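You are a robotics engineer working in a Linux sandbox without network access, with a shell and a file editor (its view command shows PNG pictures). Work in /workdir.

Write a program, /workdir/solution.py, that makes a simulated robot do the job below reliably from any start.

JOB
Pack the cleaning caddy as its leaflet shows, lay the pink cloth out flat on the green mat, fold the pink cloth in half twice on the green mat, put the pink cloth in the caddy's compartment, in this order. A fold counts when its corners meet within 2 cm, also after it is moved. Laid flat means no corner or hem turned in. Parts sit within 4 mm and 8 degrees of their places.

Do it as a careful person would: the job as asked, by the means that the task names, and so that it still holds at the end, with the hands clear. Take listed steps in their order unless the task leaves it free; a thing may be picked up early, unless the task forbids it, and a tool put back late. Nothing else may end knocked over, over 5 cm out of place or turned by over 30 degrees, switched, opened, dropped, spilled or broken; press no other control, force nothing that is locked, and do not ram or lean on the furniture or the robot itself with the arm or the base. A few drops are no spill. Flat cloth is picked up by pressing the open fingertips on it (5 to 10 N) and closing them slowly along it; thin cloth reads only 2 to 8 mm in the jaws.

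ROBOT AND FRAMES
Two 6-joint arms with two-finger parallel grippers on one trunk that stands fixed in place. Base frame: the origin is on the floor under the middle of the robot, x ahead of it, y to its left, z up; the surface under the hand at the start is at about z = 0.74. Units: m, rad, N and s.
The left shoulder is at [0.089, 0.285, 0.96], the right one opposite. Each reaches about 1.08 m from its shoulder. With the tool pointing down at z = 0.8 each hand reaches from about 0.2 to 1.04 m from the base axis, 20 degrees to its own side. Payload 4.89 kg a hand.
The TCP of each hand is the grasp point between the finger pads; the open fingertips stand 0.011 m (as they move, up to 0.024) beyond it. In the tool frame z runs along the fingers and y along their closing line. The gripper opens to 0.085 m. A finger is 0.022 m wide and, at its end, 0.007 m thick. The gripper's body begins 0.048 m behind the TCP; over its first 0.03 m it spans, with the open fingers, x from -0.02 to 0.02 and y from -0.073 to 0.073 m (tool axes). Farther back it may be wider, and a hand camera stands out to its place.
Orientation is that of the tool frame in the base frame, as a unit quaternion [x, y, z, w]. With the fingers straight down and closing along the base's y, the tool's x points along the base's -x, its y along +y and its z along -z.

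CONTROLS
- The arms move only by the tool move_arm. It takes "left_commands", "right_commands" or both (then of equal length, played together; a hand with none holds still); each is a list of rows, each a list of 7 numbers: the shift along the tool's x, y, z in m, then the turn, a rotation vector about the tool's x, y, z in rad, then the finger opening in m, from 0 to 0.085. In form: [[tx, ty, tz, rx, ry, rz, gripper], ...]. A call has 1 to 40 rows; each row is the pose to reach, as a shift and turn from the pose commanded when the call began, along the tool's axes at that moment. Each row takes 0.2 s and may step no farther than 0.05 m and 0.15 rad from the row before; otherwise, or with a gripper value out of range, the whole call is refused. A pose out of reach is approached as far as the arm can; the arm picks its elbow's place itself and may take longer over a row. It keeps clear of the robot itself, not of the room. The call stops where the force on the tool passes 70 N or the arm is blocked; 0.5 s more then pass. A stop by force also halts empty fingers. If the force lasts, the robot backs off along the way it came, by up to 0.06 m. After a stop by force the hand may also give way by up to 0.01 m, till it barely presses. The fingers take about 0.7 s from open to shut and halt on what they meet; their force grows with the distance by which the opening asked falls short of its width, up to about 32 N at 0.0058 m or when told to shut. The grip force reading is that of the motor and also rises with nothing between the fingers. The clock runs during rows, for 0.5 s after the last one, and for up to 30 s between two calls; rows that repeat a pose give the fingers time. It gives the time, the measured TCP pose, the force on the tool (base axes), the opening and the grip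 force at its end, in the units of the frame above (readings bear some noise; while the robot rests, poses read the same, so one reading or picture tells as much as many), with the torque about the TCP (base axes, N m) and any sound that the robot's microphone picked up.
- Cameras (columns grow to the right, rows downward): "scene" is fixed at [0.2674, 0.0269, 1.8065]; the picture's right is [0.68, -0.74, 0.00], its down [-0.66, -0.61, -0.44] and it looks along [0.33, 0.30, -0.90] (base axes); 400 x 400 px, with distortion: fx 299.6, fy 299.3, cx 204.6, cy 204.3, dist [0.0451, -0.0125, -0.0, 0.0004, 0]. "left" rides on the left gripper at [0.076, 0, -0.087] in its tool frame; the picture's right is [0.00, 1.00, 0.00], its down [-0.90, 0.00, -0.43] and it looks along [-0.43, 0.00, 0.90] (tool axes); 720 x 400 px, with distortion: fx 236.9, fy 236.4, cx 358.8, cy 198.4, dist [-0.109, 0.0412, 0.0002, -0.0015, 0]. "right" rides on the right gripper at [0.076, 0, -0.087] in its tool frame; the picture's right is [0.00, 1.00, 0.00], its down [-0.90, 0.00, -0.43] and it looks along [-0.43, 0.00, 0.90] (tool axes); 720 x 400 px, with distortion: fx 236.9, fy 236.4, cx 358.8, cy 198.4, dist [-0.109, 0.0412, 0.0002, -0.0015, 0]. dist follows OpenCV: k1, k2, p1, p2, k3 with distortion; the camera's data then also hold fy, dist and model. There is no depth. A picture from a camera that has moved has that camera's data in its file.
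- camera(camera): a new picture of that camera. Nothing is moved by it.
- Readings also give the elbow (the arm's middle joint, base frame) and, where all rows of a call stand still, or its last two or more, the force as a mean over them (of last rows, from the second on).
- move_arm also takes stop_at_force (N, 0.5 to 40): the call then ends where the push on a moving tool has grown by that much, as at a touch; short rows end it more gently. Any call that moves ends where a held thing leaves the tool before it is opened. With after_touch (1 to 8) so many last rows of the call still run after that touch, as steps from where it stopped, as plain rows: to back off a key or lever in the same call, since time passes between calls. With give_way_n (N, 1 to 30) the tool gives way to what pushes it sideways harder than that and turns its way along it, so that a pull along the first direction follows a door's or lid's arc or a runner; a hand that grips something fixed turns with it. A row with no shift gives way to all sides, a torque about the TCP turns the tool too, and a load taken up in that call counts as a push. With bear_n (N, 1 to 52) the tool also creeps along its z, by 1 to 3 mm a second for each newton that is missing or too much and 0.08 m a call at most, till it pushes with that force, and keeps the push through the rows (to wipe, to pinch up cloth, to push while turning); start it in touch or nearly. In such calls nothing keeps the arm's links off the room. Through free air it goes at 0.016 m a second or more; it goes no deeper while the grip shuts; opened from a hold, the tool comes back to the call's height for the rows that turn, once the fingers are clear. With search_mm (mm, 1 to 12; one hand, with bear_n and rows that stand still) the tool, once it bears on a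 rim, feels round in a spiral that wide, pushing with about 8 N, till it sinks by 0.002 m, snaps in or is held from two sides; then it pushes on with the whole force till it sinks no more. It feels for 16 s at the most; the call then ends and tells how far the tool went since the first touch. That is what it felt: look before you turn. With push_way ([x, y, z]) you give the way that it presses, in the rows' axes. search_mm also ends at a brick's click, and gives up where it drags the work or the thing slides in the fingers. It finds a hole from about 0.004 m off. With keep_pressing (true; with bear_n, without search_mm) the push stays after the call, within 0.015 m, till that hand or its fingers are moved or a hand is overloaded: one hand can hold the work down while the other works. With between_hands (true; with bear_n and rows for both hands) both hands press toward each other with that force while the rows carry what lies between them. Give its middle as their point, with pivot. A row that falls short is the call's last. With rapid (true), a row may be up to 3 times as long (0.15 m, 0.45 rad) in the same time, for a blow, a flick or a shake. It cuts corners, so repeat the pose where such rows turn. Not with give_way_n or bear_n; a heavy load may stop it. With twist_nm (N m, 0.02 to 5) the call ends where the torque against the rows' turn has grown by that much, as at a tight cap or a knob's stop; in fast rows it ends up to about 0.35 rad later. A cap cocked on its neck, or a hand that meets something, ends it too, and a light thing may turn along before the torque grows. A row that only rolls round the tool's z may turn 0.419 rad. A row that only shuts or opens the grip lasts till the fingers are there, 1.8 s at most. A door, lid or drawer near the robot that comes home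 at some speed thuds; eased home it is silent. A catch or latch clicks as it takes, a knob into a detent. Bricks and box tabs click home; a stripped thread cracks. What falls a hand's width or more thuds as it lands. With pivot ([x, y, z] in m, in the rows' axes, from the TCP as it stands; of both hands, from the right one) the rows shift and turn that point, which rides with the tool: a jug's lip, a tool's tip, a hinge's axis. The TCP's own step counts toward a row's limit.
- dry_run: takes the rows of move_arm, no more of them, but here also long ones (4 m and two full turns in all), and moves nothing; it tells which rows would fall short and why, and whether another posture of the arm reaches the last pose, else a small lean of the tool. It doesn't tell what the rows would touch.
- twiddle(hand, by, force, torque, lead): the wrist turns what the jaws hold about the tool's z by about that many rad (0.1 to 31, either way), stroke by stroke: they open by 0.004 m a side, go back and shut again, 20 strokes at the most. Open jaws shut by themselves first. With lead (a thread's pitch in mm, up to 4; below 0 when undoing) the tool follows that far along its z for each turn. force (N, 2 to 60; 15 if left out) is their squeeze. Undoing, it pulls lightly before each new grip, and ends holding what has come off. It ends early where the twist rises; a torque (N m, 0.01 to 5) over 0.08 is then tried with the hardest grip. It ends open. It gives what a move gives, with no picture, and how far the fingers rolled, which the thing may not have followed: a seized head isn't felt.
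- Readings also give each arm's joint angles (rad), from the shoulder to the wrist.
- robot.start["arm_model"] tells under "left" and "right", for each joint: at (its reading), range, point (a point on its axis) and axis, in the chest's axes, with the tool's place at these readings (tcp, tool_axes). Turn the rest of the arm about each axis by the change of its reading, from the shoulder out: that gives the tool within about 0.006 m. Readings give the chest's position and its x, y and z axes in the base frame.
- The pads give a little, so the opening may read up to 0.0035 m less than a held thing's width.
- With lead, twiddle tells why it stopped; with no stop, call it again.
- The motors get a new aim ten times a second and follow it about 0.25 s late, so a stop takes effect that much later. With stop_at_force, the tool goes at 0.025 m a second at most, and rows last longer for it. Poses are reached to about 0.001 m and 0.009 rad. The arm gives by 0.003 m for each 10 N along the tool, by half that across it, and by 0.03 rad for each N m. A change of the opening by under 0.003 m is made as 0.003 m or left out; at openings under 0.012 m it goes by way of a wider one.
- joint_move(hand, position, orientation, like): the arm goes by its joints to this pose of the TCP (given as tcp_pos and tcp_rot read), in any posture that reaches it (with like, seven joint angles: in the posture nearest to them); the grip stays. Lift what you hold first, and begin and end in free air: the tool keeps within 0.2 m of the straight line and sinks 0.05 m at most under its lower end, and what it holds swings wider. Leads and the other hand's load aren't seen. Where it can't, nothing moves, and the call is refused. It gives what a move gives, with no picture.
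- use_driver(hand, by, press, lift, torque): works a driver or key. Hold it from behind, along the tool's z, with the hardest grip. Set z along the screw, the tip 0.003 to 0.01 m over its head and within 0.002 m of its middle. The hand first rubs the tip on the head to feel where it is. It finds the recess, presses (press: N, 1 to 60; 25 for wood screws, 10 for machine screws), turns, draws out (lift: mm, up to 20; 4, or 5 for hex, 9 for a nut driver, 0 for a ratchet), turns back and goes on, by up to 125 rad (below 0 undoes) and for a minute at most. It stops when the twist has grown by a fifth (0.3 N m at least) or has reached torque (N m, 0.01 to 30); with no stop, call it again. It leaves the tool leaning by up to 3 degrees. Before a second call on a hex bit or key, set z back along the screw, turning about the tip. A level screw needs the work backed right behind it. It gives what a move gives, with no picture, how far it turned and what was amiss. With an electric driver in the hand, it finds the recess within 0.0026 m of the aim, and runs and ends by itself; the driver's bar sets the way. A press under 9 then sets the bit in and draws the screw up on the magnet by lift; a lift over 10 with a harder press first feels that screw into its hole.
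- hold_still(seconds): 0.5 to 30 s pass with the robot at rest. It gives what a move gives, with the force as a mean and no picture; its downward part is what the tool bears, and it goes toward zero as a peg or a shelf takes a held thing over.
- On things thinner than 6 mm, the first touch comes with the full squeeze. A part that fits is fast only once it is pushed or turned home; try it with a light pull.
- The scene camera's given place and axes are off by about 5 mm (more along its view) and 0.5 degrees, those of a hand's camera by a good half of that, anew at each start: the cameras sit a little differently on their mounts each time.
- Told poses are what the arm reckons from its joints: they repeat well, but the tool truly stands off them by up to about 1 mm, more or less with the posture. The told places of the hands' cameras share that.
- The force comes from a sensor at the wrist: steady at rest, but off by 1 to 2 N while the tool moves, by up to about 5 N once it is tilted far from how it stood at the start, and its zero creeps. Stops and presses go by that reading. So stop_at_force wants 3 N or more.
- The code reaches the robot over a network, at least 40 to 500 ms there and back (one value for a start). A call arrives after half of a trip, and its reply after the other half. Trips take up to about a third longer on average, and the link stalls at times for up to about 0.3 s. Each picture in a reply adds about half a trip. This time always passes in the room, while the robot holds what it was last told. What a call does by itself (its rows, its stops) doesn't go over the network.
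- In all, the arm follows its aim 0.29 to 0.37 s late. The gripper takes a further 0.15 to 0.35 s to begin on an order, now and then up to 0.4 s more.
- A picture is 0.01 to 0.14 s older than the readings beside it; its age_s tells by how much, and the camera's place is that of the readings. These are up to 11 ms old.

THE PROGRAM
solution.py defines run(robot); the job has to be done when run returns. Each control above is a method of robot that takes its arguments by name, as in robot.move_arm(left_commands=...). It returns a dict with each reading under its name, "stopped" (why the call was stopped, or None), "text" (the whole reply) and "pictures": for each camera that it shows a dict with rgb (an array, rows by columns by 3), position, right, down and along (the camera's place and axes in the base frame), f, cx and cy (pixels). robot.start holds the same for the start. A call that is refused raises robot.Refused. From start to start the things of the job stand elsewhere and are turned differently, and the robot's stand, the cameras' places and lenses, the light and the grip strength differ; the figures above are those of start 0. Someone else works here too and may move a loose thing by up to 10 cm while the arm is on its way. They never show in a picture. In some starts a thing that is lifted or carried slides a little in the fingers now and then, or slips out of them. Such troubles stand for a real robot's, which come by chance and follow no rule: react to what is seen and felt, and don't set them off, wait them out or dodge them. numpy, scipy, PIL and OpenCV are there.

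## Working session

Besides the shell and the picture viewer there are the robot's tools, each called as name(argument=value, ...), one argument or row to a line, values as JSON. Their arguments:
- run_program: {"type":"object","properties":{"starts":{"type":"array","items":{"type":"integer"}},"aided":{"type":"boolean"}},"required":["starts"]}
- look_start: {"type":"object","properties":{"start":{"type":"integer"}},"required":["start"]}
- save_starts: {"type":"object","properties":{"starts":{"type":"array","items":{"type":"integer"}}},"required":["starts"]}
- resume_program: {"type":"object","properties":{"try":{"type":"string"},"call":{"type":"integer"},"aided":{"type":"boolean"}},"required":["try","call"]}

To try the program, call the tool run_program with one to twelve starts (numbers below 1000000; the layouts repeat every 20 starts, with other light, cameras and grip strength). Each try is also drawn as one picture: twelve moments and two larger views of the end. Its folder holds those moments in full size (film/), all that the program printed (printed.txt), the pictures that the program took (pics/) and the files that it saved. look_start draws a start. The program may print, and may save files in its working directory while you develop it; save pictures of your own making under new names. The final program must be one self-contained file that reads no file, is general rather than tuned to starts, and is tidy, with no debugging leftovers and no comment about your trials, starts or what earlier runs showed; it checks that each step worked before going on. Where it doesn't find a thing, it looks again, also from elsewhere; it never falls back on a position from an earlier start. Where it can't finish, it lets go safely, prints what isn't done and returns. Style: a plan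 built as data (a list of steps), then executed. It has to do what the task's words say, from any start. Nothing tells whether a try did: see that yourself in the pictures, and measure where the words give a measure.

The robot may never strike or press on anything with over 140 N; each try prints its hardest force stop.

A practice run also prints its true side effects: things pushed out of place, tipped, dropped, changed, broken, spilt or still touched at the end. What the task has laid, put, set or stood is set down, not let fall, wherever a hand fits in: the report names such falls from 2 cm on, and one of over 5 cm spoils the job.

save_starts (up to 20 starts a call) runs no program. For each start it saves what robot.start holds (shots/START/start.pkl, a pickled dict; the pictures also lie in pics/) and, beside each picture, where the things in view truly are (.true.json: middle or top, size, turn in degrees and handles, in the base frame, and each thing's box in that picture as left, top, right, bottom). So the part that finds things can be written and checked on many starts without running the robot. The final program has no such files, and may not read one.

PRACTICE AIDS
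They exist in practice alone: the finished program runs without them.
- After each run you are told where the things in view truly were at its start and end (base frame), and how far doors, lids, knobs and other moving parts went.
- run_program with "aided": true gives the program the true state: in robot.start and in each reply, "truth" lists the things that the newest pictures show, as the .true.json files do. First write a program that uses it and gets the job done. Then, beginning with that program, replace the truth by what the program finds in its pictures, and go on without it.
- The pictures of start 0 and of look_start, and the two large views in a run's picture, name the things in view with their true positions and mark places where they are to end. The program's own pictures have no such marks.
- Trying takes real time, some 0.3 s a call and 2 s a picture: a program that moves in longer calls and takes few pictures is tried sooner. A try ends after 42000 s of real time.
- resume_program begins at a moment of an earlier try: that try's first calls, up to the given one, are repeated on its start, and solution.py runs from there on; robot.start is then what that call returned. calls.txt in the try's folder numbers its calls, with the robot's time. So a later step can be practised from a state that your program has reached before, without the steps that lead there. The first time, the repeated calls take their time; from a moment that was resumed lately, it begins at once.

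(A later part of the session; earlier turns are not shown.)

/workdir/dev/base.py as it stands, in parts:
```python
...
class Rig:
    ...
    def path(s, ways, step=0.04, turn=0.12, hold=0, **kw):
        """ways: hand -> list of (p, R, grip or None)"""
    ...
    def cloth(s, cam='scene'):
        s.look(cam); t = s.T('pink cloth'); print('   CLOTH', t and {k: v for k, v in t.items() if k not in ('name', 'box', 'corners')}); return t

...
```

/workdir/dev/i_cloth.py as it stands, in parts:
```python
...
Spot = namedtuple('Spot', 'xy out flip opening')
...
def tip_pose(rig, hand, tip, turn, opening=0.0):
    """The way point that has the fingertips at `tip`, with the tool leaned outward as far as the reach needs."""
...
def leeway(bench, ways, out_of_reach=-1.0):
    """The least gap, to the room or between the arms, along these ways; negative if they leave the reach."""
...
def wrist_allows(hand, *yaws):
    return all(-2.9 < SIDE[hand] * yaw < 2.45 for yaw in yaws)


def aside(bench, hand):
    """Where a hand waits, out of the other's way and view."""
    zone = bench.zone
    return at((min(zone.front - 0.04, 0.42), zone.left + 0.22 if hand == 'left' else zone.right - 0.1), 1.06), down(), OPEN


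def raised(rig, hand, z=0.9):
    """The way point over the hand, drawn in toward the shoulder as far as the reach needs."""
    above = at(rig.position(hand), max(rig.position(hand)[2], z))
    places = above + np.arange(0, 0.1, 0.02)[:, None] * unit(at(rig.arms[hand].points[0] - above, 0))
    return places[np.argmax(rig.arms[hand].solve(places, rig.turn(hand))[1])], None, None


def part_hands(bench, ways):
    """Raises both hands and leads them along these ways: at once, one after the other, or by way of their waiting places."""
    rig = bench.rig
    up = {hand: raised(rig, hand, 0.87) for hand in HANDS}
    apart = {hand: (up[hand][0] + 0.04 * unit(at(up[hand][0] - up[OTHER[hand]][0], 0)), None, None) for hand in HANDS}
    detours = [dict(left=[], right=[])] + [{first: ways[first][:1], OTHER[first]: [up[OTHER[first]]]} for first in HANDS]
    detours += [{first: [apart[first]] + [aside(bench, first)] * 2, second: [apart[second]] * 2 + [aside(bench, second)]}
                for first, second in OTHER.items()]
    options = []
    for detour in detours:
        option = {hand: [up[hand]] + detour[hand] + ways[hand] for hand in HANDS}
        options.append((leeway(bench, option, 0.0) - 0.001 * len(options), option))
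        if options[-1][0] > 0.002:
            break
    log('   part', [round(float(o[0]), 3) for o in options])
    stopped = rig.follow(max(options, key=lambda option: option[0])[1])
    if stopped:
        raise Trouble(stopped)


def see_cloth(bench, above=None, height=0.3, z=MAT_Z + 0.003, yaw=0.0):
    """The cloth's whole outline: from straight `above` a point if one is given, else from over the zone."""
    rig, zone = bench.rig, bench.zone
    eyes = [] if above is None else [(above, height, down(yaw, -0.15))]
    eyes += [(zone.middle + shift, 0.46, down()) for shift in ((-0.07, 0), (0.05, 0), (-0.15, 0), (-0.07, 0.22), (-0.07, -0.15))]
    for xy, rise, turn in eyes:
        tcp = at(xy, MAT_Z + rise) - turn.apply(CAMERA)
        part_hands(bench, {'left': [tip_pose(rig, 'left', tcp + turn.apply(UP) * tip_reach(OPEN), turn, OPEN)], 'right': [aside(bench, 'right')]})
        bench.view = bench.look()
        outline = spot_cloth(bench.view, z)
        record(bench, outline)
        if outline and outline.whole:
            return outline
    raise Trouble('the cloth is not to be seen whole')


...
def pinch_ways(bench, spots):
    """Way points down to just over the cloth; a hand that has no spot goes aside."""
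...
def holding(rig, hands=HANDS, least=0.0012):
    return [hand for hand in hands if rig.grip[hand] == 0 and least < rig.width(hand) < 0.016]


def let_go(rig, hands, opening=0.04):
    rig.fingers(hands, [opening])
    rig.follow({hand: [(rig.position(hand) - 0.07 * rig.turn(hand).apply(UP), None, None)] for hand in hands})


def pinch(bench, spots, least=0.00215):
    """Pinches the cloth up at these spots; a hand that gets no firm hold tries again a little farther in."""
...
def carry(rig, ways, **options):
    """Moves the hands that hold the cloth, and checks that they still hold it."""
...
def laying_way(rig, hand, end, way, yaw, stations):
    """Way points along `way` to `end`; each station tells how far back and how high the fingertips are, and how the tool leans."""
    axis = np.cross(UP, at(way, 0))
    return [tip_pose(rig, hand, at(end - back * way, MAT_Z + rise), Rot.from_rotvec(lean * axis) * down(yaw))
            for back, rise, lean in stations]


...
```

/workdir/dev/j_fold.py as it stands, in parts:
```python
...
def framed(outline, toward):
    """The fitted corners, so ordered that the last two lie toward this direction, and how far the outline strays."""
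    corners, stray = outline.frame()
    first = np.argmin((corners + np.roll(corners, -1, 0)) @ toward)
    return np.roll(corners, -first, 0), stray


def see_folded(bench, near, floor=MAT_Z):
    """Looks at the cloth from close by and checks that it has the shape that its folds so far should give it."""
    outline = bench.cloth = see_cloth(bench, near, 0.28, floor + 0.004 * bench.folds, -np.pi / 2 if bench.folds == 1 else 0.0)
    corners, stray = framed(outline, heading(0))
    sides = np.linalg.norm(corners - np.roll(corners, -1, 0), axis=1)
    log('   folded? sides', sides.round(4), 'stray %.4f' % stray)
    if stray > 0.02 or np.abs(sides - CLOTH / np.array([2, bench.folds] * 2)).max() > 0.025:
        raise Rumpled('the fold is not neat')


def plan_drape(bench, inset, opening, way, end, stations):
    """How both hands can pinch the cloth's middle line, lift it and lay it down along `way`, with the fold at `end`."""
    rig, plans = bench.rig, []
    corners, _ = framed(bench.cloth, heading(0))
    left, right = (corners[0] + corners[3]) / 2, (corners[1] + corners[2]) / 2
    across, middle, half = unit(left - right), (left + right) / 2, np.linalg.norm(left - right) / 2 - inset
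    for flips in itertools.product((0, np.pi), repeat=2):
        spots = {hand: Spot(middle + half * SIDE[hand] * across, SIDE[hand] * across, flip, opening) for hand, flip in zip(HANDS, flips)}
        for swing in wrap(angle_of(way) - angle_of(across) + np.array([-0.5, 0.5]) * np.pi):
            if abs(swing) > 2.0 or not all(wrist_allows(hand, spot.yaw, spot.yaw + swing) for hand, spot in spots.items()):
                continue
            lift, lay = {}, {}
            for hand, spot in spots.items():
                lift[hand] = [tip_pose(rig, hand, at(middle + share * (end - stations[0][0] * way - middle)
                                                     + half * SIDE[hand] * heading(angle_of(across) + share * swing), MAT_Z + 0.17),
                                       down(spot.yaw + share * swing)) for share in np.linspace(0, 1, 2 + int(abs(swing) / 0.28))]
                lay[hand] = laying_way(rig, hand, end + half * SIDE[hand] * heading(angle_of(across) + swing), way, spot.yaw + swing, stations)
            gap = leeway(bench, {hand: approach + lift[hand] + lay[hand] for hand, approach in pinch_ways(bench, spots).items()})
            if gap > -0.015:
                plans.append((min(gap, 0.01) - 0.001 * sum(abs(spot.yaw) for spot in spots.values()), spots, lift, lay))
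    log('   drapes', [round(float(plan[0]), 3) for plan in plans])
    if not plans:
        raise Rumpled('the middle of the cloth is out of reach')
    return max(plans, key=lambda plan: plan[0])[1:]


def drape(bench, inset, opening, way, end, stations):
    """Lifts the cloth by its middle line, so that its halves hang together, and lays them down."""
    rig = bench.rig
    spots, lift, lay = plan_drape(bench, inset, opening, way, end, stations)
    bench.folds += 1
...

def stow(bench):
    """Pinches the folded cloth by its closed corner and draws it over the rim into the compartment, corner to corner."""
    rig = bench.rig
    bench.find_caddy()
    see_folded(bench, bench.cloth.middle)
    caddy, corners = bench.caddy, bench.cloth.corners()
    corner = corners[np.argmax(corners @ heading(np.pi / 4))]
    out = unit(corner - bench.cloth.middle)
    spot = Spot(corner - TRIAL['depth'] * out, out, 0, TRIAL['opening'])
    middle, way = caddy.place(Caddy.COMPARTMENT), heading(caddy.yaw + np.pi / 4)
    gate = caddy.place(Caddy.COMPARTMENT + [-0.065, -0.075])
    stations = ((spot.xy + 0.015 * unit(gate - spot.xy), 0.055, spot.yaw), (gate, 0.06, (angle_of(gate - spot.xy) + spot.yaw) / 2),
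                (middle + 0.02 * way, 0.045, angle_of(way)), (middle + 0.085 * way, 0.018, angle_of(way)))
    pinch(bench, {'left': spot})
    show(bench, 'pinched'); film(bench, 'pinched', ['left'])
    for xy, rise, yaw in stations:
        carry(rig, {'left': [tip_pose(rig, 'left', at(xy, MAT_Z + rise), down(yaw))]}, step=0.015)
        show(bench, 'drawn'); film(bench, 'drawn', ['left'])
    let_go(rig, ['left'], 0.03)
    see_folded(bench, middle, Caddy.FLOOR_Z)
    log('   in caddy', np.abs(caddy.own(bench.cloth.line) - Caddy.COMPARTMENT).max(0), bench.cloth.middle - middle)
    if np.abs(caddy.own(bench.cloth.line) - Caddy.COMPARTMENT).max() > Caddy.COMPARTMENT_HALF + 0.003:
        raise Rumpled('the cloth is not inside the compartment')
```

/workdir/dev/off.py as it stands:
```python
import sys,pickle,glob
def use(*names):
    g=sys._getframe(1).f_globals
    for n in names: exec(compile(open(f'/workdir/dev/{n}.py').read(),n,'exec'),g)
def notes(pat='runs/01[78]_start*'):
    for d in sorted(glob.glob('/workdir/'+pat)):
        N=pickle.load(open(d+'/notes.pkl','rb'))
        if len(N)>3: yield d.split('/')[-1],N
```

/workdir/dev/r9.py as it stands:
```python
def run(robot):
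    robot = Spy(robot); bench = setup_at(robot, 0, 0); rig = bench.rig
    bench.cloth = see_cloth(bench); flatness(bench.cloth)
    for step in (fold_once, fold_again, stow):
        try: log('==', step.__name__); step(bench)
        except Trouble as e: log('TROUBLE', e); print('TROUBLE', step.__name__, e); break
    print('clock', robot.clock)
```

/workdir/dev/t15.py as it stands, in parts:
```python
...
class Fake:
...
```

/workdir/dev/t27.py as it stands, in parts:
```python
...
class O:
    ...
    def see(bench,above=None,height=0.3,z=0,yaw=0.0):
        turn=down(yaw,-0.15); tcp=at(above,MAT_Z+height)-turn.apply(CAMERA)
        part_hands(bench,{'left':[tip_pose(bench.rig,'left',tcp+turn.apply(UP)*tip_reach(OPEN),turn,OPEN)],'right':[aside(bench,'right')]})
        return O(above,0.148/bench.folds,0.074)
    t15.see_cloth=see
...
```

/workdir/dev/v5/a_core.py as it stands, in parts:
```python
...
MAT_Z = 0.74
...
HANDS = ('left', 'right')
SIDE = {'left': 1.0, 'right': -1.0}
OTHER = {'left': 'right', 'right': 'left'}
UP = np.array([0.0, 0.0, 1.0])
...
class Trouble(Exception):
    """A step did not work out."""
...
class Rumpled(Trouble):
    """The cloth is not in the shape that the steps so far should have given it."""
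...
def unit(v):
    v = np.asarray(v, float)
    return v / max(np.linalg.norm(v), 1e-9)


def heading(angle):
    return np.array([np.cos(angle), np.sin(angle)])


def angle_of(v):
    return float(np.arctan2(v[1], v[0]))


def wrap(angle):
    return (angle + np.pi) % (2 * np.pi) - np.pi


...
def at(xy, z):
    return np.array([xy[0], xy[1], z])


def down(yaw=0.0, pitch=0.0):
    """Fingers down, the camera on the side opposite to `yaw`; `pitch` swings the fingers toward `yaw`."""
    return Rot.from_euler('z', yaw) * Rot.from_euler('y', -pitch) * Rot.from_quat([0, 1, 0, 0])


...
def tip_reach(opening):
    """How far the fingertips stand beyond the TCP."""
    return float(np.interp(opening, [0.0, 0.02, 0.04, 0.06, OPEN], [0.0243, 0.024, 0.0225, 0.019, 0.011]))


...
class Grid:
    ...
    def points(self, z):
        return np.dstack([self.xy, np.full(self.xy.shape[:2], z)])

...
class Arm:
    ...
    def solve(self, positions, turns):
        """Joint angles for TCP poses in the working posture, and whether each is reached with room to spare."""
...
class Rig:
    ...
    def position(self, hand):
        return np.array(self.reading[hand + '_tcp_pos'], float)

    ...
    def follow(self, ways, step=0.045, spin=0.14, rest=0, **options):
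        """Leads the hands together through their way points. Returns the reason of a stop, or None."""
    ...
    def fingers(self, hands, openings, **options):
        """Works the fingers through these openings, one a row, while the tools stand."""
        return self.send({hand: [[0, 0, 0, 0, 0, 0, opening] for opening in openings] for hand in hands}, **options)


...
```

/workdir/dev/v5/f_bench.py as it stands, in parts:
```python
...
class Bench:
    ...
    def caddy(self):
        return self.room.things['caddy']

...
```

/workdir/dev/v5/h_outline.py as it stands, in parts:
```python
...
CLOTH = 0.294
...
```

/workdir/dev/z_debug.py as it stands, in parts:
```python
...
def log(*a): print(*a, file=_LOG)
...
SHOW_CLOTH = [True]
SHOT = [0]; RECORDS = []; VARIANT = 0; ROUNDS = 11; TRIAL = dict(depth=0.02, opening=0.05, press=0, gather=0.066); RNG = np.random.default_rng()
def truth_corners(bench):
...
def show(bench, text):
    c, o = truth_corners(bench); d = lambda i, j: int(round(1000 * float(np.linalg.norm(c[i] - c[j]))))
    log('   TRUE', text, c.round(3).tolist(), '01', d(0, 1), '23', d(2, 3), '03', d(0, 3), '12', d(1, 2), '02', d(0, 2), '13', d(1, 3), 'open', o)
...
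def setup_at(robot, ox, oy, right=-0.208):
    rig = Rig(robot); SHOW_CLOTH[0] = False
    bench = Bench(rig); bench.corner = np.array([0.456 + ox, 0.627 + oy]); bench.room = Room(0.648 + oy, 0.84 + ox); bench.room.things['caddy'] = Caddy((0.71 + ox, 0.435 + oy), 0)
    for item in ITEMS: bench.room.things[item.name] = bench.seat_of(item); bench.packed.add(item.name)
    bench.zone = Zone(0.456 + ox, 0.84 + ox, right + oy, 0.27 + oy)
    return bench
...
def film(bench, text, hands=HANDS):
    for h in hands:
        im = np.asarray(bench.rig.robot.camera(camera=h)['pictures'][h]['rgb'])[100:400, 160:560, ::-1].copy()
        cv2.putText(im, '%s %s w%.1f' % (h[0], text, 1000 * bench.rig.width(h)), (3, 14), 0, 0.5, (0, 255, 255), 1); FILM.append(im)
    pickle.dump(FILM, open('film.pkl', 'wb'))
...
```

View /workdir/my/a.png

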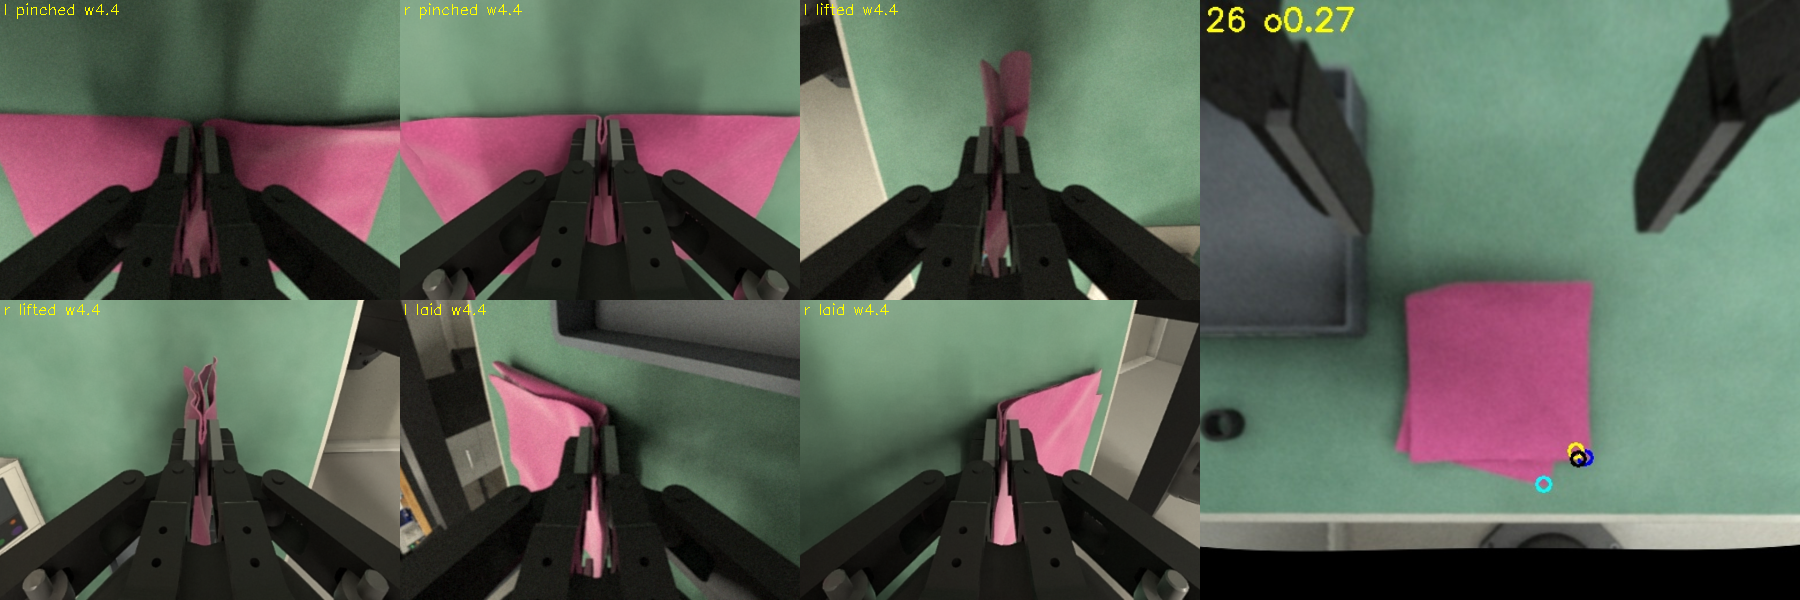

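```bash
cd /workdir; mkdir -p dev/v6; cp dev/[a-k]_*.py dev/z_debug.py dev/v6/; python3 - <<'EOF'
s=open('dev/j_fold.py').read()
a=s.index("def see_folded"); b=s.index("def stow")
new='''def see_folded(bench, near, floor=MAT_Z):
    """Looks at the cloth from close by and checks that it has the shape that its folds so far should give it."""
    outline = bench.cloth = see_cloth(bench, near, 0.28, floor + 0.004 * bench.folds)
    corners, stray = framed(outline, heading(np.pi / 2))
    sides = np.linalg.norm(corners - np.roll(corners, -1, 0), axis=1)
    log('   folded? sides', sides.round(4), 'stray %.4f' % stray)
    if stray > 0.02 or np.abs(sides - CLOTH / np.array([2, bench.folds] * 2)).max() > 0.025:
        raise Rumpled('the fold is not neat')


def plan_drape(bench, end):
    """How both hands can pinch the cloth's middle line, lift it and draw it up over the bench's front edge to `end`."""
    rig, plans, way = bench.rig, [], heading(0)
    corners, _ = framed(bench.cloth, way)
    left, right = (corners[0] + corners[3]) / 2, (corners[1] + corners[2]) / 2
    across, middle, half = unit(left - right), (left + right) / 2, np.linalg.norm(left - right) / 2 - 0.018
    run, swing = end[0] - bench.zone.front + 0.05, wrap(np.pi / 2 - angle_of(across))
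    stations = (run, 0.17, 0), (run, 0.07, 0.6), (run - 0.11, 0.035, 0.6), (0, 0.014, 0.6)
    for flips in itertools.product((0, np.pi), repeat=2):
        spots = {hand: Spot(middle + half * SIDE[hand] * across, SIDE[hand] * across, flip, 0.04) for hand, flip in zip(HANDS, flips)}
        if not all(wrist_allows(hand, spot.yaw, spot.yaw + swing) for hand, spot in spots.items()):
            continue
        ways = {}
        for hand, spot in spots.items():
            ways[hand] = [tip_pose(rig, hand, at(middle + share * (end - run * way - middle)
                                                 + half * SIDE[hand] * heading(angle_of(across) + share * swing), MAT_Z + 0.17),
                                   down(spot.yaw + share * swing)) for share in (0, 0.5)]
            ways[hand] += laying_way(rig, hand, end + [0, half * SIDE[hand]], way, spot.yaw + swing, stations)
        gap = leeway(bench, {hand: approach + ways[hand] for hand, approach in pinch_ways(bench, spots).items()})
        if gap > -0.01:
            plans.append((min(gap, 0.01) - 0.001 * sum(abs(spot.yaw) for spot in spots.values()), spots, ways))
    log('   drapes', [round(float(plan[0]), 3) for plan in plans])
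    if not plans:
        raise Rumpled('the middle of the cloth is out of reach')
    return max(plans, key=lambda plan: plan[0])[1:]


def fold_once(bench):
    """Lifts the cloth by its middle line, so that its halves hang together, and lays them down with the fold at the back."""
    rig, zone = bench.rig, bench.zone
    end = np.array([zone.front + 0.17, np.clip(0.03, zone.right + 0.175, zone.left - 0.175)])
    spots, ways = plan_drape(bench, end)
    bench.folds = 1
    pinch(bench, spots)
    show(bench, 'pinched')
    carry(rig, {hand: ways[hand][:3] for hand in HANDS}, step=0.03, rest=4)
    show(bench, 'hang')
    carry(rig, {hand: ways[hand][3:] for hand in HANDS}, step=0.025, rest=1)
    show(bench, 'laid')
    let_go(rig, HANDS, 0.025)
    see_folded(bench, end - [0.065, 0])


def scoop_way(pin, way, yaw):
    """Way points down to an edge and, from the fourth on, those that shut the fingers while the inner one stays on `pin`."""
    poses = []
    for rise, opening in [(rise, TRIAL['gather']) for rise in (0.1, 0.04, 0.009)] + [(0.009, w) for w in np.arange(TRIAL['gather'], 0.011, -0.004)]:
        turn = Rot.from_rotvec(-TRIAL['tilt'] / (opening + 0.012) * np.cross(UP, at(way, 0))) * down(yaw)
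        poses.append((at(pin - way * opening / 2, MAT_Z + rise) - turn.apply(UP) * tip_reach(opening), turn, opening))
    return poses


def scoop(bench, ways):
    """Takes all plies at an edge: one finger pins them down while the other sweeps their edges up against it."""
    rig = bench.rig
    part_hands(bench, {hand: ways[hand][:3] if hand in ways else [aside(bench, hand)] * 3 for hand in HANDS})
    film(bench, 'over', ways)
    rig.follow({hand: way[3:4] * 6 + [pose for pose in way[4:] for _ in range(2)] + [(*way[-1][:2], 0.0)] * 2
                for hand, way in ways.items()}, bear_n=7)
    show(bench, 'scooped'); film(bench, 'scooped', ways)
    if len(holding(rig, ways)) < len(ways):
        raise Trouble('the fingers have missed the cloth')


def plan_turnover(bench):
    """How both hands can scoop up the corners at the strip's left end and carry them over onto those at its right end."""
    rig, plans = bench.rig, []
    corners, _ = framed(bench.cloth, heading(np.pi / 2))
    way, across = unit(corners[:2].sum(0) - corners[2:].sum(0)), unit(corners[1:3].sum(0) - corners[0] - corners[3])
    lanes = (corners[2] - 0.015 * across, corners[1] - 0.015 * across, across), (corners[3] + 0.015 * across, corners[0] + 0.015 * across, -across)
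    for hands in (HANDS, HANDS[::-1]):
        scoops, arcs, spots = {}, {}, {}
        for hand, (start, end, out) in zip(hands, lanes):
            spot = spots[hand] = Spot(start + TRIAL['pin'] * way, out, np.pi, TRIAL['gather'])
            end = end - (TRIAL['pin'] + TRIAL['short']) * way
            run = np.linalg.norm(end - spot.xy)
            scoops[hand] = scoop_way(spot.xy, way, spot.yaw)
            arcs[hand] = laying_way(rig, hand, end, unit(end - spot.xy), spot.yaw,
                                    ((run - 0.008, 0.02, -0.1), (0.78 * run, 0.055, 0), (0.5 * run, 0.08, 0.2), (0.2 * run, 0.055, 0.45), (0, 0.018, 0.65)))
        if all(wrist_allows(hand, spot.yaw) for hand, spot in spots.items()):
            plans.append((leeway(bench, {hand: scoops[hand][:3] + arcs[hand] for hand in HANDS}), spots, scoops, arcs))
    log('   drapes', [round(float(plan[0]), 3) for plan in plans])
    if not plans or max(plan[0] for plan in plans) < -0.015:
        raise Rumpled('the end of the cloth is out of reach')
    return max(plans, key=lambda plan: plan[0])[1:]


def fold_again(bench):
    """Turns the left half of the strip over onto the right half, so that the closed corner comes to lie toward the caddy."""
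    rig = bench.rig
    bench.spots, scoops, arcs = plan_turnover(bench)
    bench.folds = 2
    scoop(bench, scoops)
    carry(rig, {hand: arcs[hand][:2] for hand in HANDS}, step=0.015)
    show(bench, 'lifted'); film(bench, 'lifted')
    carry(rig, {hand: arcs[hand][2:] for hand in HANDS}, step=0.015, rest=1)
    show(bench, 'laid'); film(bench, 'laid')
    rig.fingers(HANDS, [0.035])
    show(bench, 'opened'); film(bench, 'opened')
    let_go(rig, HANDS, 0.035)
    see_folded(bench, bench.cloth.middle - [0, CLOTH / 4])


'''
s=s[:a]+new+s[b:]
open('dev/j_fold.py','w').write(s)
s=open('dev/z_debug.py').read()
s=s.replace("gather=0.066)","gather=0.04, tilt=0.0038, pin=0.031, short=0.003)")
open('dev/z_debug.py','w').write(s)
s=open('dev/t27.py').read()
s=s.replace("O(above,0.148/bench.folds,0.074)","O(above,0.074,0.148/bench.folds)")
open('dev/t27.py','w').write(s)
EOF
python3 dev/t27.py
```

```text
(0, 0) |fold_once drapes [0.007, 0.007, 0.007, 0.007] part [0.09] |fold_again drapes [] TROUBLE the end of the cloth is out of reach |stow part [0.171] part [0.026] TROUBLE the cloth is not inside the compartment
(-0.05, -0.05) |fold_once drapes [0.007, 0.007, 0.007, 0.007] part [0.09] |fold_again drapes [] TROUBLE the end of the cloth is out of reach |stow part [0.171] part [0.019] TROUBLE the cloth is not inside the compartment
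(0, 0.05) |fold_once drapes [0.007, 0.007, 0.007, 0.007] part [0.09] |fold_again drapes [] TROUBLE the end of the cloth is out of reach |stow part [0.171] part [0.036] TROUBLE the cloth is not inside the compartment
(0.1, 0.1) |fold_once drapes [0.007, 0.007, 0.007, 0.007] part [0.0, -0.004, -0.002, -0.003, -0.004] |fold_again drapes [] TROUBLE the end of the cloth is out of reach |stow part [0.171] part [0.038] TROUBLE the cloth is not inside the compartment
(0.1, 0.05) |fold_once drapes [0.007, 0.007, 0.007, 0.007] part [0.0, -0.007, -0.002, -0.003, -0.004] |fold_again drapes [] TROUBLE the end of the cloth is out of reach |stow part [0.171] part [0.031] TROUBLE the cloth is not inside the compartment
(0.05, 0.05) |fold_once drapes [0.007, 0.007, 0.007, 0.007] part [0.09] |fold_again drapes [] TROUBLE the end of the cloth is out of reach |stow part [0.171] part [0.033] TROUBLE the cloth is not inside the compartment
(-0.05, 0.1) |fold_once drapes [0.007, 0.007, 0.007, 0.007] part [0.09] |fold_again drapes [] TROUBLE the end of the cloth is out of reach |stow part [0.171] part [0.038] TROUBLE the cloth is not inside the compartment
(-0.1, -0.05) |fold_once drapes [0.007, 0.007, 0.007, 0.007] part [0.09] |fold_again drapes [] TROUBLE the end of the cloth is out of reach |stow part [0.171] part [0.02] TROUBLE the cloth is not inside the compartment
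(0, -0.05) |fold_once drapes [0.007, 0.007, 0.007, 0.007] part [0.09] |fold_again drapes [] TROUBLE the end of the cloth is out of reach |stow part [0.171] part [0.018] TROUBLE the cloth is not inside the compartment
(-0.1, 0.1) |fold_once drapes [0.007, 0.007, 0.007, 0.007] part [0.09] |fold_again drapes [] TROUBLE the end of the cloth is out of reach |stow part [0.171] part [0.038] TROUBLE the cloth is not inside the compartment
(-0.05, 0) |fold_once drapes [0.007, 0.007, 0.007, 0.007] part [0.09] |fold_again drapes [] TROUBLE the end of the cloth is out of reach |stow part [0.171] part [0.029] TROUBLE the cloth is not inside the compartment
(-0.1, 0.05) |fold_once drapes [0.007, 0.007, 0.007, 0.007] part [0.09] |fold_again drapes [] TROUBLE the end of the cloth is out of reach |stow part [0.171] part [0.038] TROUBLE the cloth is not inside the compartment
```

```bash
cd /workdir; cat > dev/t28.py <<'EOF'
import sys; sys.path.insert(0,'/workdir/dev')
import t15; from t15 import *
f=Fake([0.5,0.1,1.1]); bench=setup_at(f,0,0); rig=bench.rig
for hand in HANDS:
  for lean in (0,0.08,0.16):
    row=[]
    for y in (-0.2,-0.1,-0.05,0,0.05,0.1,0.2,0.3):
        xs=np.arange(0.5,1.05,0.005); turn=Rot.from_rotvec([0,lean,0])*down(-SIDE[hand]*np.pi/2)
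        ok=rig.arms[hand].solve(np.c_[xs,xs*0+y,xs*0+0.745]-turn.apply(UP)*0.024,turn)[1]
        row.append('%.2f:%.3f'%(y,xs[ok].max() if ok.any() else 0))
    print(hand,lean,*row)
EOF
python3 dev/t28.py
```

```text
left 0 -0.20:0.735 -0.10:0.815 -0.05:0.845 0.00:0.875 0.05:0.895 0.10:0.915 0.20:0.950 0.30:0.965
left 0.08 -0.20:0.710 -0.10:0.790 -0.05:0.825 0.00:0.850 0.05:0.875 0.10:0.895 0.20:0.925 0.30:0.945
left 0.16 -0.20:0.690 -0.10:0.770 -0.05:0.800 0.00:0.830 0.05:0.850 0.10:0.870 0.20:0.905 0.30:0.920
right 0 -0.20:0.950 -0.10:0.915 -0.05:0.895 0.00:0.875 0.05:0.845 0.10:0.815 0.20:0.735 0.30:0.625
right 0.08 -0.20:0.925 -0.10:0.895 -0.05:0.875 0.00:0.850 0.05:0.825 0.10:0.790 0.20:0.710 0.30:0.605
right 0.16 -0.20:0.905 -0.10:0.870 -0.05:0.850 0.00:0.830 0.05:0.800 0.10:0.770 0.20:0.690 0.30:0.580
```

```bash
cd /workdir; python3 - <<'EOF'
s=open('dev/j_fold.py').read()
a=s.index("def see_folded"); b=s.index("def scoop_way")
new='''def see_folded(bench, near, floor=MAT_Z):
    """Looks at the cloth from close by and checks that it has the shape that its folds so far should give it."""
    outline = bench.cloth = see_cloth(bench, near, 0.28, floor + 0.004 * bench.folds, -np.pi / 2 if bench.folds == 1 else 0.0)
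    corners, stray = framed(outline, heading(0))
    sides = np.linalg.norm(corners - np.roll(corners, -1, 0), axis=1)
    log('   folded? sides', sides.round(4), 'stray %.4f' % stray)
    if stray > 0.02 or np.abs(sides - CLOTH / np.array([2, bench.folds] * 2)).max() > 0.025:
        raise Rumpled('the fold is not neat')


def plan_drape(bench, end):
    """How both hands can pinch a middle line of the cloth, lift it and lay it down leftward, with the fold at `end`."""
    rig, plans, way = bench.rig, [], heading(np.pi / 2)
    stations = (0.2, 0.17, 0), (0.18, 0.132, 0), (0.12, 0.095, 0), (0.04, 0.017, 0.5), (0, 0.014, 0.5)
    corners, _ = framed(bench.cloth, heading(0))
    edges = (corners + np.roll(corners, -1, 0)) / 2
    for (left, right), flips in itertools.product((edges[[3, 1]], edges[[2, 0]]), itertools.product((0, np.pi), repeat=2)):
        across, middle, half = unit(left - right), (left + right) / 2, np.linalg.norm(left - right) / 2 - 0.018
        spots = {hand: Spot(middle + half * SIDE[hand] * across, SIDE[hand] * across, flip, 0.04) for hand, flip in zip(HANDS, flips)}
        swing, ways = -angle_of(across), {}
        if not all(wrist_allows(hand, spot.yaw, spot.yaw + swing) for hand, spot in spots.items()):
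            continue
        for hand, spot in spots.items():
            ways[hand] = [tip_pose(rig, hand, at(middle + share * (end - stations[0][0] * way - middle)
                                                 + half * SIDE[hand] * heading((share - 1) * swing), MAT_Z + 0.17),
                                   down(spot.yaw + share * swing)) for share in np.linspace(0, 1, 2 + int(abs(swing) / 0.28))[:-1]]
            ways[hand] += laying_way(rig, hand, end + [half * SIDE[hand], 0], way, spot.yaw + swing, stations)
        gap = leeway(bench, {hand: approach + ways[hand] for hand, approach in pinch_ways(bench, spots).items()})
        if gap > -0.01:
            plans.append((min(gap, 0.005) - 0.001 * (abs(swing) + sum(abs(spot.yaw) for spot in spots.values())), spots, ways))
    log('   drapes', [(round(float(plan[0]), 4), len(plan[2]['left'])) for plan in plans])
    if not plans:
        raise Rumpled('the middle of the cloth is out of reach')
    return max(plans, key=lambda plan: plan[0])[1:]


def fold_once(bench):
    """Lifts the cloth by its middle line, so that its halves hang together, and lays them down with the fold on the left."""
    rig, zone = bench.rig, bench.zone
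    end = np.array([zone.front + 0.16, np.clip(0.08, zone.right + 0.2, zone.left - 0.12)])
    spots, ways = plan_drape(bench, end)
    bench.folds = 1
    pinch(bench, spots)
    show(bench, 'pinched')
    carry(rig, {hand: ways[hand][:-4] for hand in HANDS}, step=0.03, rest=4)
    show(bench, 'hang')
    carry(rig, {hand: ways[hand][-4:] for hand in HANDS}, step=0.025, rest=1)
    show(bench, 'laid')
    let_go(rig, HANDS, 0.025)
    see_folded(bench, end - [0, 0.065])


'''
s=s[:a]+new+s[b:]
a=s.index("def plan_turnover"); b=s.index("def stow")
new='''def fold_again(bench):
    """Turns the far half of the strip over onto the near half, so that the closed corner comes to lie toward the caddy."""
    rig, scoops, arcs = bench.rig, {}, {}
    corners, _ = framed(bench.cloth, heading(0))
    way, across = unit(corners[:2].sum(0) - corners[2:].sum(0)), unit(corners[0] + corners[3] - corners[1:3].sum(0))
    for hand, lane in zip(HANDS, (corners[[3, 0]], corners[[2, 1]])):
        start, end = lane - 0.015 * SIDE[hand] * across + [TRIAL['pin'] * way, -(TRIAL['pin'] + TRIAL['short']) * way]
        spot = bench.spots[hand] = Spot(start, SIDE[hand] * across, np.pi, TRIAL['gather'])
        run = np.linalg.norm(end - start)
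        scoops[hand] = scoop_way(start, way, spot.yaw)
        arcs[hand] = laying_way(rig, hand, end, unit(end - start), spot.yaw,
                                ((run - 0.008, 0.02, -0.1), (0.78 * run, 0.055, 0), (0.5 * run, 0.08, 0.2), (0.2 * run, 0.055, 0.45), (0, 0.018, 0.65)))
    log('   drapes', leeway(bench, {hand: scoops[hand] + arcs[hand] for hand in HANDS}))
    if leeway(bench, {hand: scoops[hand] + arcs[hand] for hand in HANDS}, 0.0) < -0.015:
        raise Rumpled('the hands have no room at the end of the cloth')
    bench.folds = 2
    scoop(bench, scoops)
    carry(rig, {hand: arcs[hand][:2] for hand in HANDS}, step=0.015)
    show(bench, 'lifted'); film(bench, 'lifted')
    carry(rig, {hand: arcs[hand][2:] for hand in HANDS}, step=0.015, rest=1)
    show(bench, 'laid'); film(bench, 'laid')
    rig.fingers(HANDS, [0.035])
    show(bench, 'opened'); film(bench, 'opened')
    let_go(rig, HANDS, 0.035)
    see_folded(bench, bench.cloth.middle + way * CLOTH / 4)


'''
s=s[:a]+new+s[b:]
open('dev/j_fold.py','w').write(s)
s=open('dev/t27.py').read()
s=s.replace("O(above,0.074,0.148/bench.folds)","O(above,0.148/bench.folds,0.074)")
open('dev/t27.py','w').write(s)
EOF
python3 dev/t27.py
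```

```text
(0, 0) |fold_once drapes [(-0.0, 11), (0.0047, 6)] part [0.059] |fold_again drapes -0.00600000000000004 part [-0.006, -0.007, -0.065, -0.009, -0.01] carry -0.006 carry -0.006 part [-0.008, -0.025, -0.008, -0.009, -0.01] |stow part [0.171] part [0.026]
(-0.05, -0.05) |fold_once drapes [(-0.0, 11), (0.0047, 6)] part [0.059] |fold_again drapes -0.00600000000000004 part [-0.006, -0.007, -0.061, -0.009, -0.01] carry -0.006 carry -0.006 part [-0.006, -0.025, -0.008, -0.009, -0.01] |stow part [0.171] part [0.019]
(0, 0.05) |fold_once drapes [(-0.0, 11), (0.0047, 6)] part [0.059] |fold_again drapes -0.00600000000000004 part [-0.006, -0.007, -0.069, -0.009, -0.01] carry -0.006 carry -0.006 part [-0.015, -0.025, -0.008, -0.009, -0.01] |stow part [0.171] part [0.036]
(0.1, 0.1) |fold_once drapes [(-0.0, 11), (0.0047, 6)] part [0.049] |fold_again drapes -0.00600000000000004 part [-0.006, -0.007, -0.089, -0.009, -0.01] carry -0.006 carry -0.006 part [-0.017, -0.025, -0.008, -0.009, -0.01] |stow part [0.171] part [0.038]
(0.1, 0.05) |fold_once drapes [(-0.0, 11), (0.0047, 6)] part [0.051] |fold_again drapes -0.00600000000000004 part [-0.006, -0.007, -0.079, -0.009, -0.01] carry -0.006 carry -0.006 part [-0.011, -0.025, -0.008, -0.009, -0.01] |stow part [0.171] part [0.031]
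(0.05, 0.05) |fold_once drapes [(-0.0, 11), (0.0047, 6)] part [0.057] |fold_again drapes -0.00600000000000004 part [-0.006, -0.007, -0.072, -0.009, -0.01] carry -0.006 carry -0.006 part [-0.013, -0.025, -0.008, -0.009, -0.01] |stow part [0.171] part [0.033]
(-0.05, 0.1) |fold_once drapes [(-0.0, 11), (0.0047, 6)] part [0.059] |fold_again drapes -0.00600000000000004 part [-0.006, -0.007, -0.074, -0.009, -0.01] carry -0.006 carry -0.006 part [-0.021, -0.025, -0.008, -0.009, -0.01] |stow part [0.171] part [0.038]
(-0.1, -0.05) |fold_once drapes [(-0.0, 11), (0.0047, 6)] part [0.06] |fold_again drapes -0.00600000000000004 part [-0.006, -0.007, -0.059, -0.009, -0.01] carry -0.006 carry -0.006 part [-0.006, -0.025, -0.008, -0.009, -0.01] |stow part [0.171] part [0.02]
(0, -0.05) |fold_once drapes [(-0.0, 11), (0.0047, 6)] part [0.059] |fold_again drapes -0.00600000000000004 part [-0.006, -0.007, -0.063, -0.009, -0.01] carry -0.006 carry -0.006 part [-0.006, -0.025, -0.008, -0.009, -0.01] |stow part [0.171] part [0.018]
(-0.1, 0.1) |fold_once drapes [(-0.0, 11), (0.0047, 6)] part [0.059] |fold_again drapes -0.00600000000000004 part [-0.006, -0.007, -0.074, -0.009, -0.01] carry -0.006 carry -0.006 part [-0.021, -0.025, -0.008, -0.009, -0.01] |stow part [0.171] part [0.038]
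(-0.05, 0) |fold_once drapes [(-0.0, 11), (0.0047, 6)] part [0.059] |fold_again drapes -0.00600000000000004 part [-0.006, -0.007, -0.063, -0.009, -0.01] carry -0.006 carry -0.006 part [-0.008, -0.025, -0.008, -0.009, -0.01] |stow part [0.171] part [0.029]
(-0.1, 0.05) |fold_once drapes [(-0.0, 11), (0.0047, 6)] part [0.06] |fold_again drapes -0.00600000000000004 part [-0.006, -0.007, -0.065, -0.009, -0.01] carry -0.006 carry -0.006 part [-0.015, -0.025, -0.008, -0.009, -0.01] |stow part [0.171] part [0.038]
```

```bash
cd /workdir; python3 - <<'EOF'
s=open('dev/i_cloth.py').read()
a=s.index("def raised"); b=s.index("def see_cloth")
new='''def raised(rig, hand, z=0.9):
    """The way point over the hand: away from the other hand if that is near, and drawn in as far as the reach needs."""
    apart = at(rig.position(hand) - rig.position(OTHER[hand]), 0)
    above = at(rig.position(hand), max(rig.position(hand)[2], z)) + unit(apart) * max(0.11 - np.linalg.norm(apart) / 2, 0)
    places = above + np.arange(0, 0.1, 0.02)[:, None] * unit(at(rig.arms[hand].points[0] - above, 0))
    return places[np.argmax(rig.arms[hand].solve(places, rig.turn(hand))[1])], None, None


def part_hands(bench, ways):
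    """Raises both hands and leads them along these ways: at once, one after the other, or by way of their waiting places."""
    rig = bench.rig
    up = {hand: raised(rig, hand, 0.87) for hand in HANDS}
    detours = [dict(left=[], right=[])] + [{first: ways[first][:1], OTHER[first]: [up[OTHER[first]]]} for first in HANDS]
    detours += [{first: [aside(bench, first)] * 2, second: [up[second], aside(bench, second)]} for first, second in OTHER.items()]
    options = []
    for detour in detours:
        option = {hand: [up[hand]] + detour[hand] + ways[hand] for hand in HANDS}
        options.append((leeway(bench, option, 0.0) - 0.001 * len(options), option))
        if options[-1][0] > 0.002:
            break
    log('   part', [round(float(o[0]), 3) for o in options])
    stopped = rig.follow(max(options, key=lambda option: option[0])[1])
    if stopped:
        raise Trouble(stopped)


'''
s=s[:a]+new+s[b:]
open('dev/i_cloth.py','w').write(s)
EOF
python3 dev/t27.py | cut -c1-260 | head -5; dev/mk.sh h_outline.py i_cloth.py j_fold.py k_plan.py z_debug.py r9.py
```

```text
(0, 0) |fold_once drapes [(-0.0, 11), (0.0047, 6)] part [0.059] |fold_again drapes -0.00600000000000004 part [-0.006, -0.007, -0.065, -0.009, -0.01] carry -0.006 carry -0.006 part [0.045] |stow part [0.171] part [0.026]
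(-0.05, -0.05) |fold_once drapes [(-0.0, 11), (0.0047, 6)] part [0.059] |fold_again drapes -0.00600000000000004 part [-0.006, -0.007, -0.061, -0.009, -0.01] carry -0.006 carry -0.006 part [0.045] |stow part [0.171] part [0.019]
(0, 0.05) |fold_once drapes [(-0.0, 11), (0.0047, 6)] part [0.059] |fold_again drapes -0.00600000000000004 part [-0.006, -0.007, -0.069, -0.009, -0.01] carry -0.006 carry -0.006 part [0.045] |stow part [0.171] part [0.036]
(0.1, 0.1) |fold_once drapes [(-0.0, 11), (0.0047, 6)] part [0.049] |fold_again drapes -0.00600000000000004 part [-0.006, -0.007, -0.089, -0.009, -0.01] carry -0.006 carry -0.006 part [0.045] |stow part [0.171] part [0.038]
(0.1, 0.05) |fold_once drapes [(-0.0, 11), (0.0047, 6)] part [0.051] |fold_again drapes -0.00600000000000004 part [-0.006, -0.007, -0.079, -0.009, -0.01] carry -0.006 carry -0.006 part [0.045] |stow part [0.171] part [0.031]
```

resume_program(
  try="032_start301",
  call=171,
  aided=true,
)

```text
start 301: the program ran to its end; ended at 500 s after 48 calls; force stops 0; side effects: none; picture: runs/037_start301/film.png
truly, at the start (base frame, m): alcohol bottle middle [0.556, 0.574, 0.789], turned -53.0 degrees; contact cleaner can middle [0.526, 0.287, 0.792], turned 127.0 degrees; swab tube middle [0.489, 0.531, 0.785], turned -112.0 degrees; flux pen middle [0.533, 0.389, 0.799], turned -90.0 degrees; grease pot middle [0.519, 0.069, 0.765], turned -143.0 degrees; solder tube middle [0.729, 0.187, 0.783], turned 54.0 degrees; pink cloth middle [0.771, -0.018, 0.759], its own corners [[0.732, -0.047, 0.741], [0.704, 0.018, 0.761], [0.694, -0.006, 0.764], [0.894, -0.104, 0.754]], 24% lying open; green mat top [0.798, -0.012, 0.74], turned 90.0 degrees; caddy's compartment top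 [0.71, 0.373, 0.745], turned 90.0 degrees; direction contact pad middle [0.523, -0.25, 0.75], turned -90.0 degrees; cleaning caddy middle [0.71, 0.435, 0.755], turned -90.0 degrees; direction key middle [0.713, -0.265, 0.747], turned -90.0 degrees; menu key middle [0.773, -0.215, 0.747], turned -90.0 degrees; front shell middle [0.613, -0.315, 0.752], turned -90.0 degrees; button contact pad middle [0.523, -0.325, 0.75], turned -90.0 degrees; menu key middle [0.773, -0.265, 0.747], turned -90.0 degrees
truly, at the end (base frame, m): alcohol bottle middle [0.775, 0.566, 0.794], turned -53.0 degrees; contact cleaner can middle [0.775, 0.507, 0.797], turned 127.0 degrees; swab tube middle [0.709, 0.565, 0.79], turned -112.0 degrees; flux pen middle [0.71, 0.507, 0.804], turned -90.0 degrees; grease pot middle [0.643, 0.565, 0.77], turned -143.0 degrees; solder tube middle [0.644, 0.507, 0.788], turned 54.0 degrees; pink cloth middle [0.719, 0.378, 0.751], its own corners [[0.646, 0.308, 0.751], [0.67, 0.317, 0.76], [0.648, 0.304, 0.746], [0.649, 0.304, 0.748]], 24% lying open; green mat top [0.798, -0.012, 0.74], turned 90.0 degrees; caddy's compartment top [0.71, 0.373, 0.745], turned 90.0 degrees; cleaning caddy middle [0.71, 0.435, 0.755], turned -90.0 degrees; leaflet middle [1.022, 0.357, 0.873], turned -90.0 degrees; button contact pad middle [0.523, -0.325, 0.75], turned -90.0 degrees; direction contact pad middle [0.523, -0.25, 0.75], turned -90.0 degrees; menu contact pad middle [0.523, -0.395, 0.75], turned -90.0 degrees; front shell middle [0.613, -0.315, 0.752], turned -90.0 degrees; pad circuit board middle [0.523, -0.53, 0.753], turned -90.0 degrees
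clock 499.6
```

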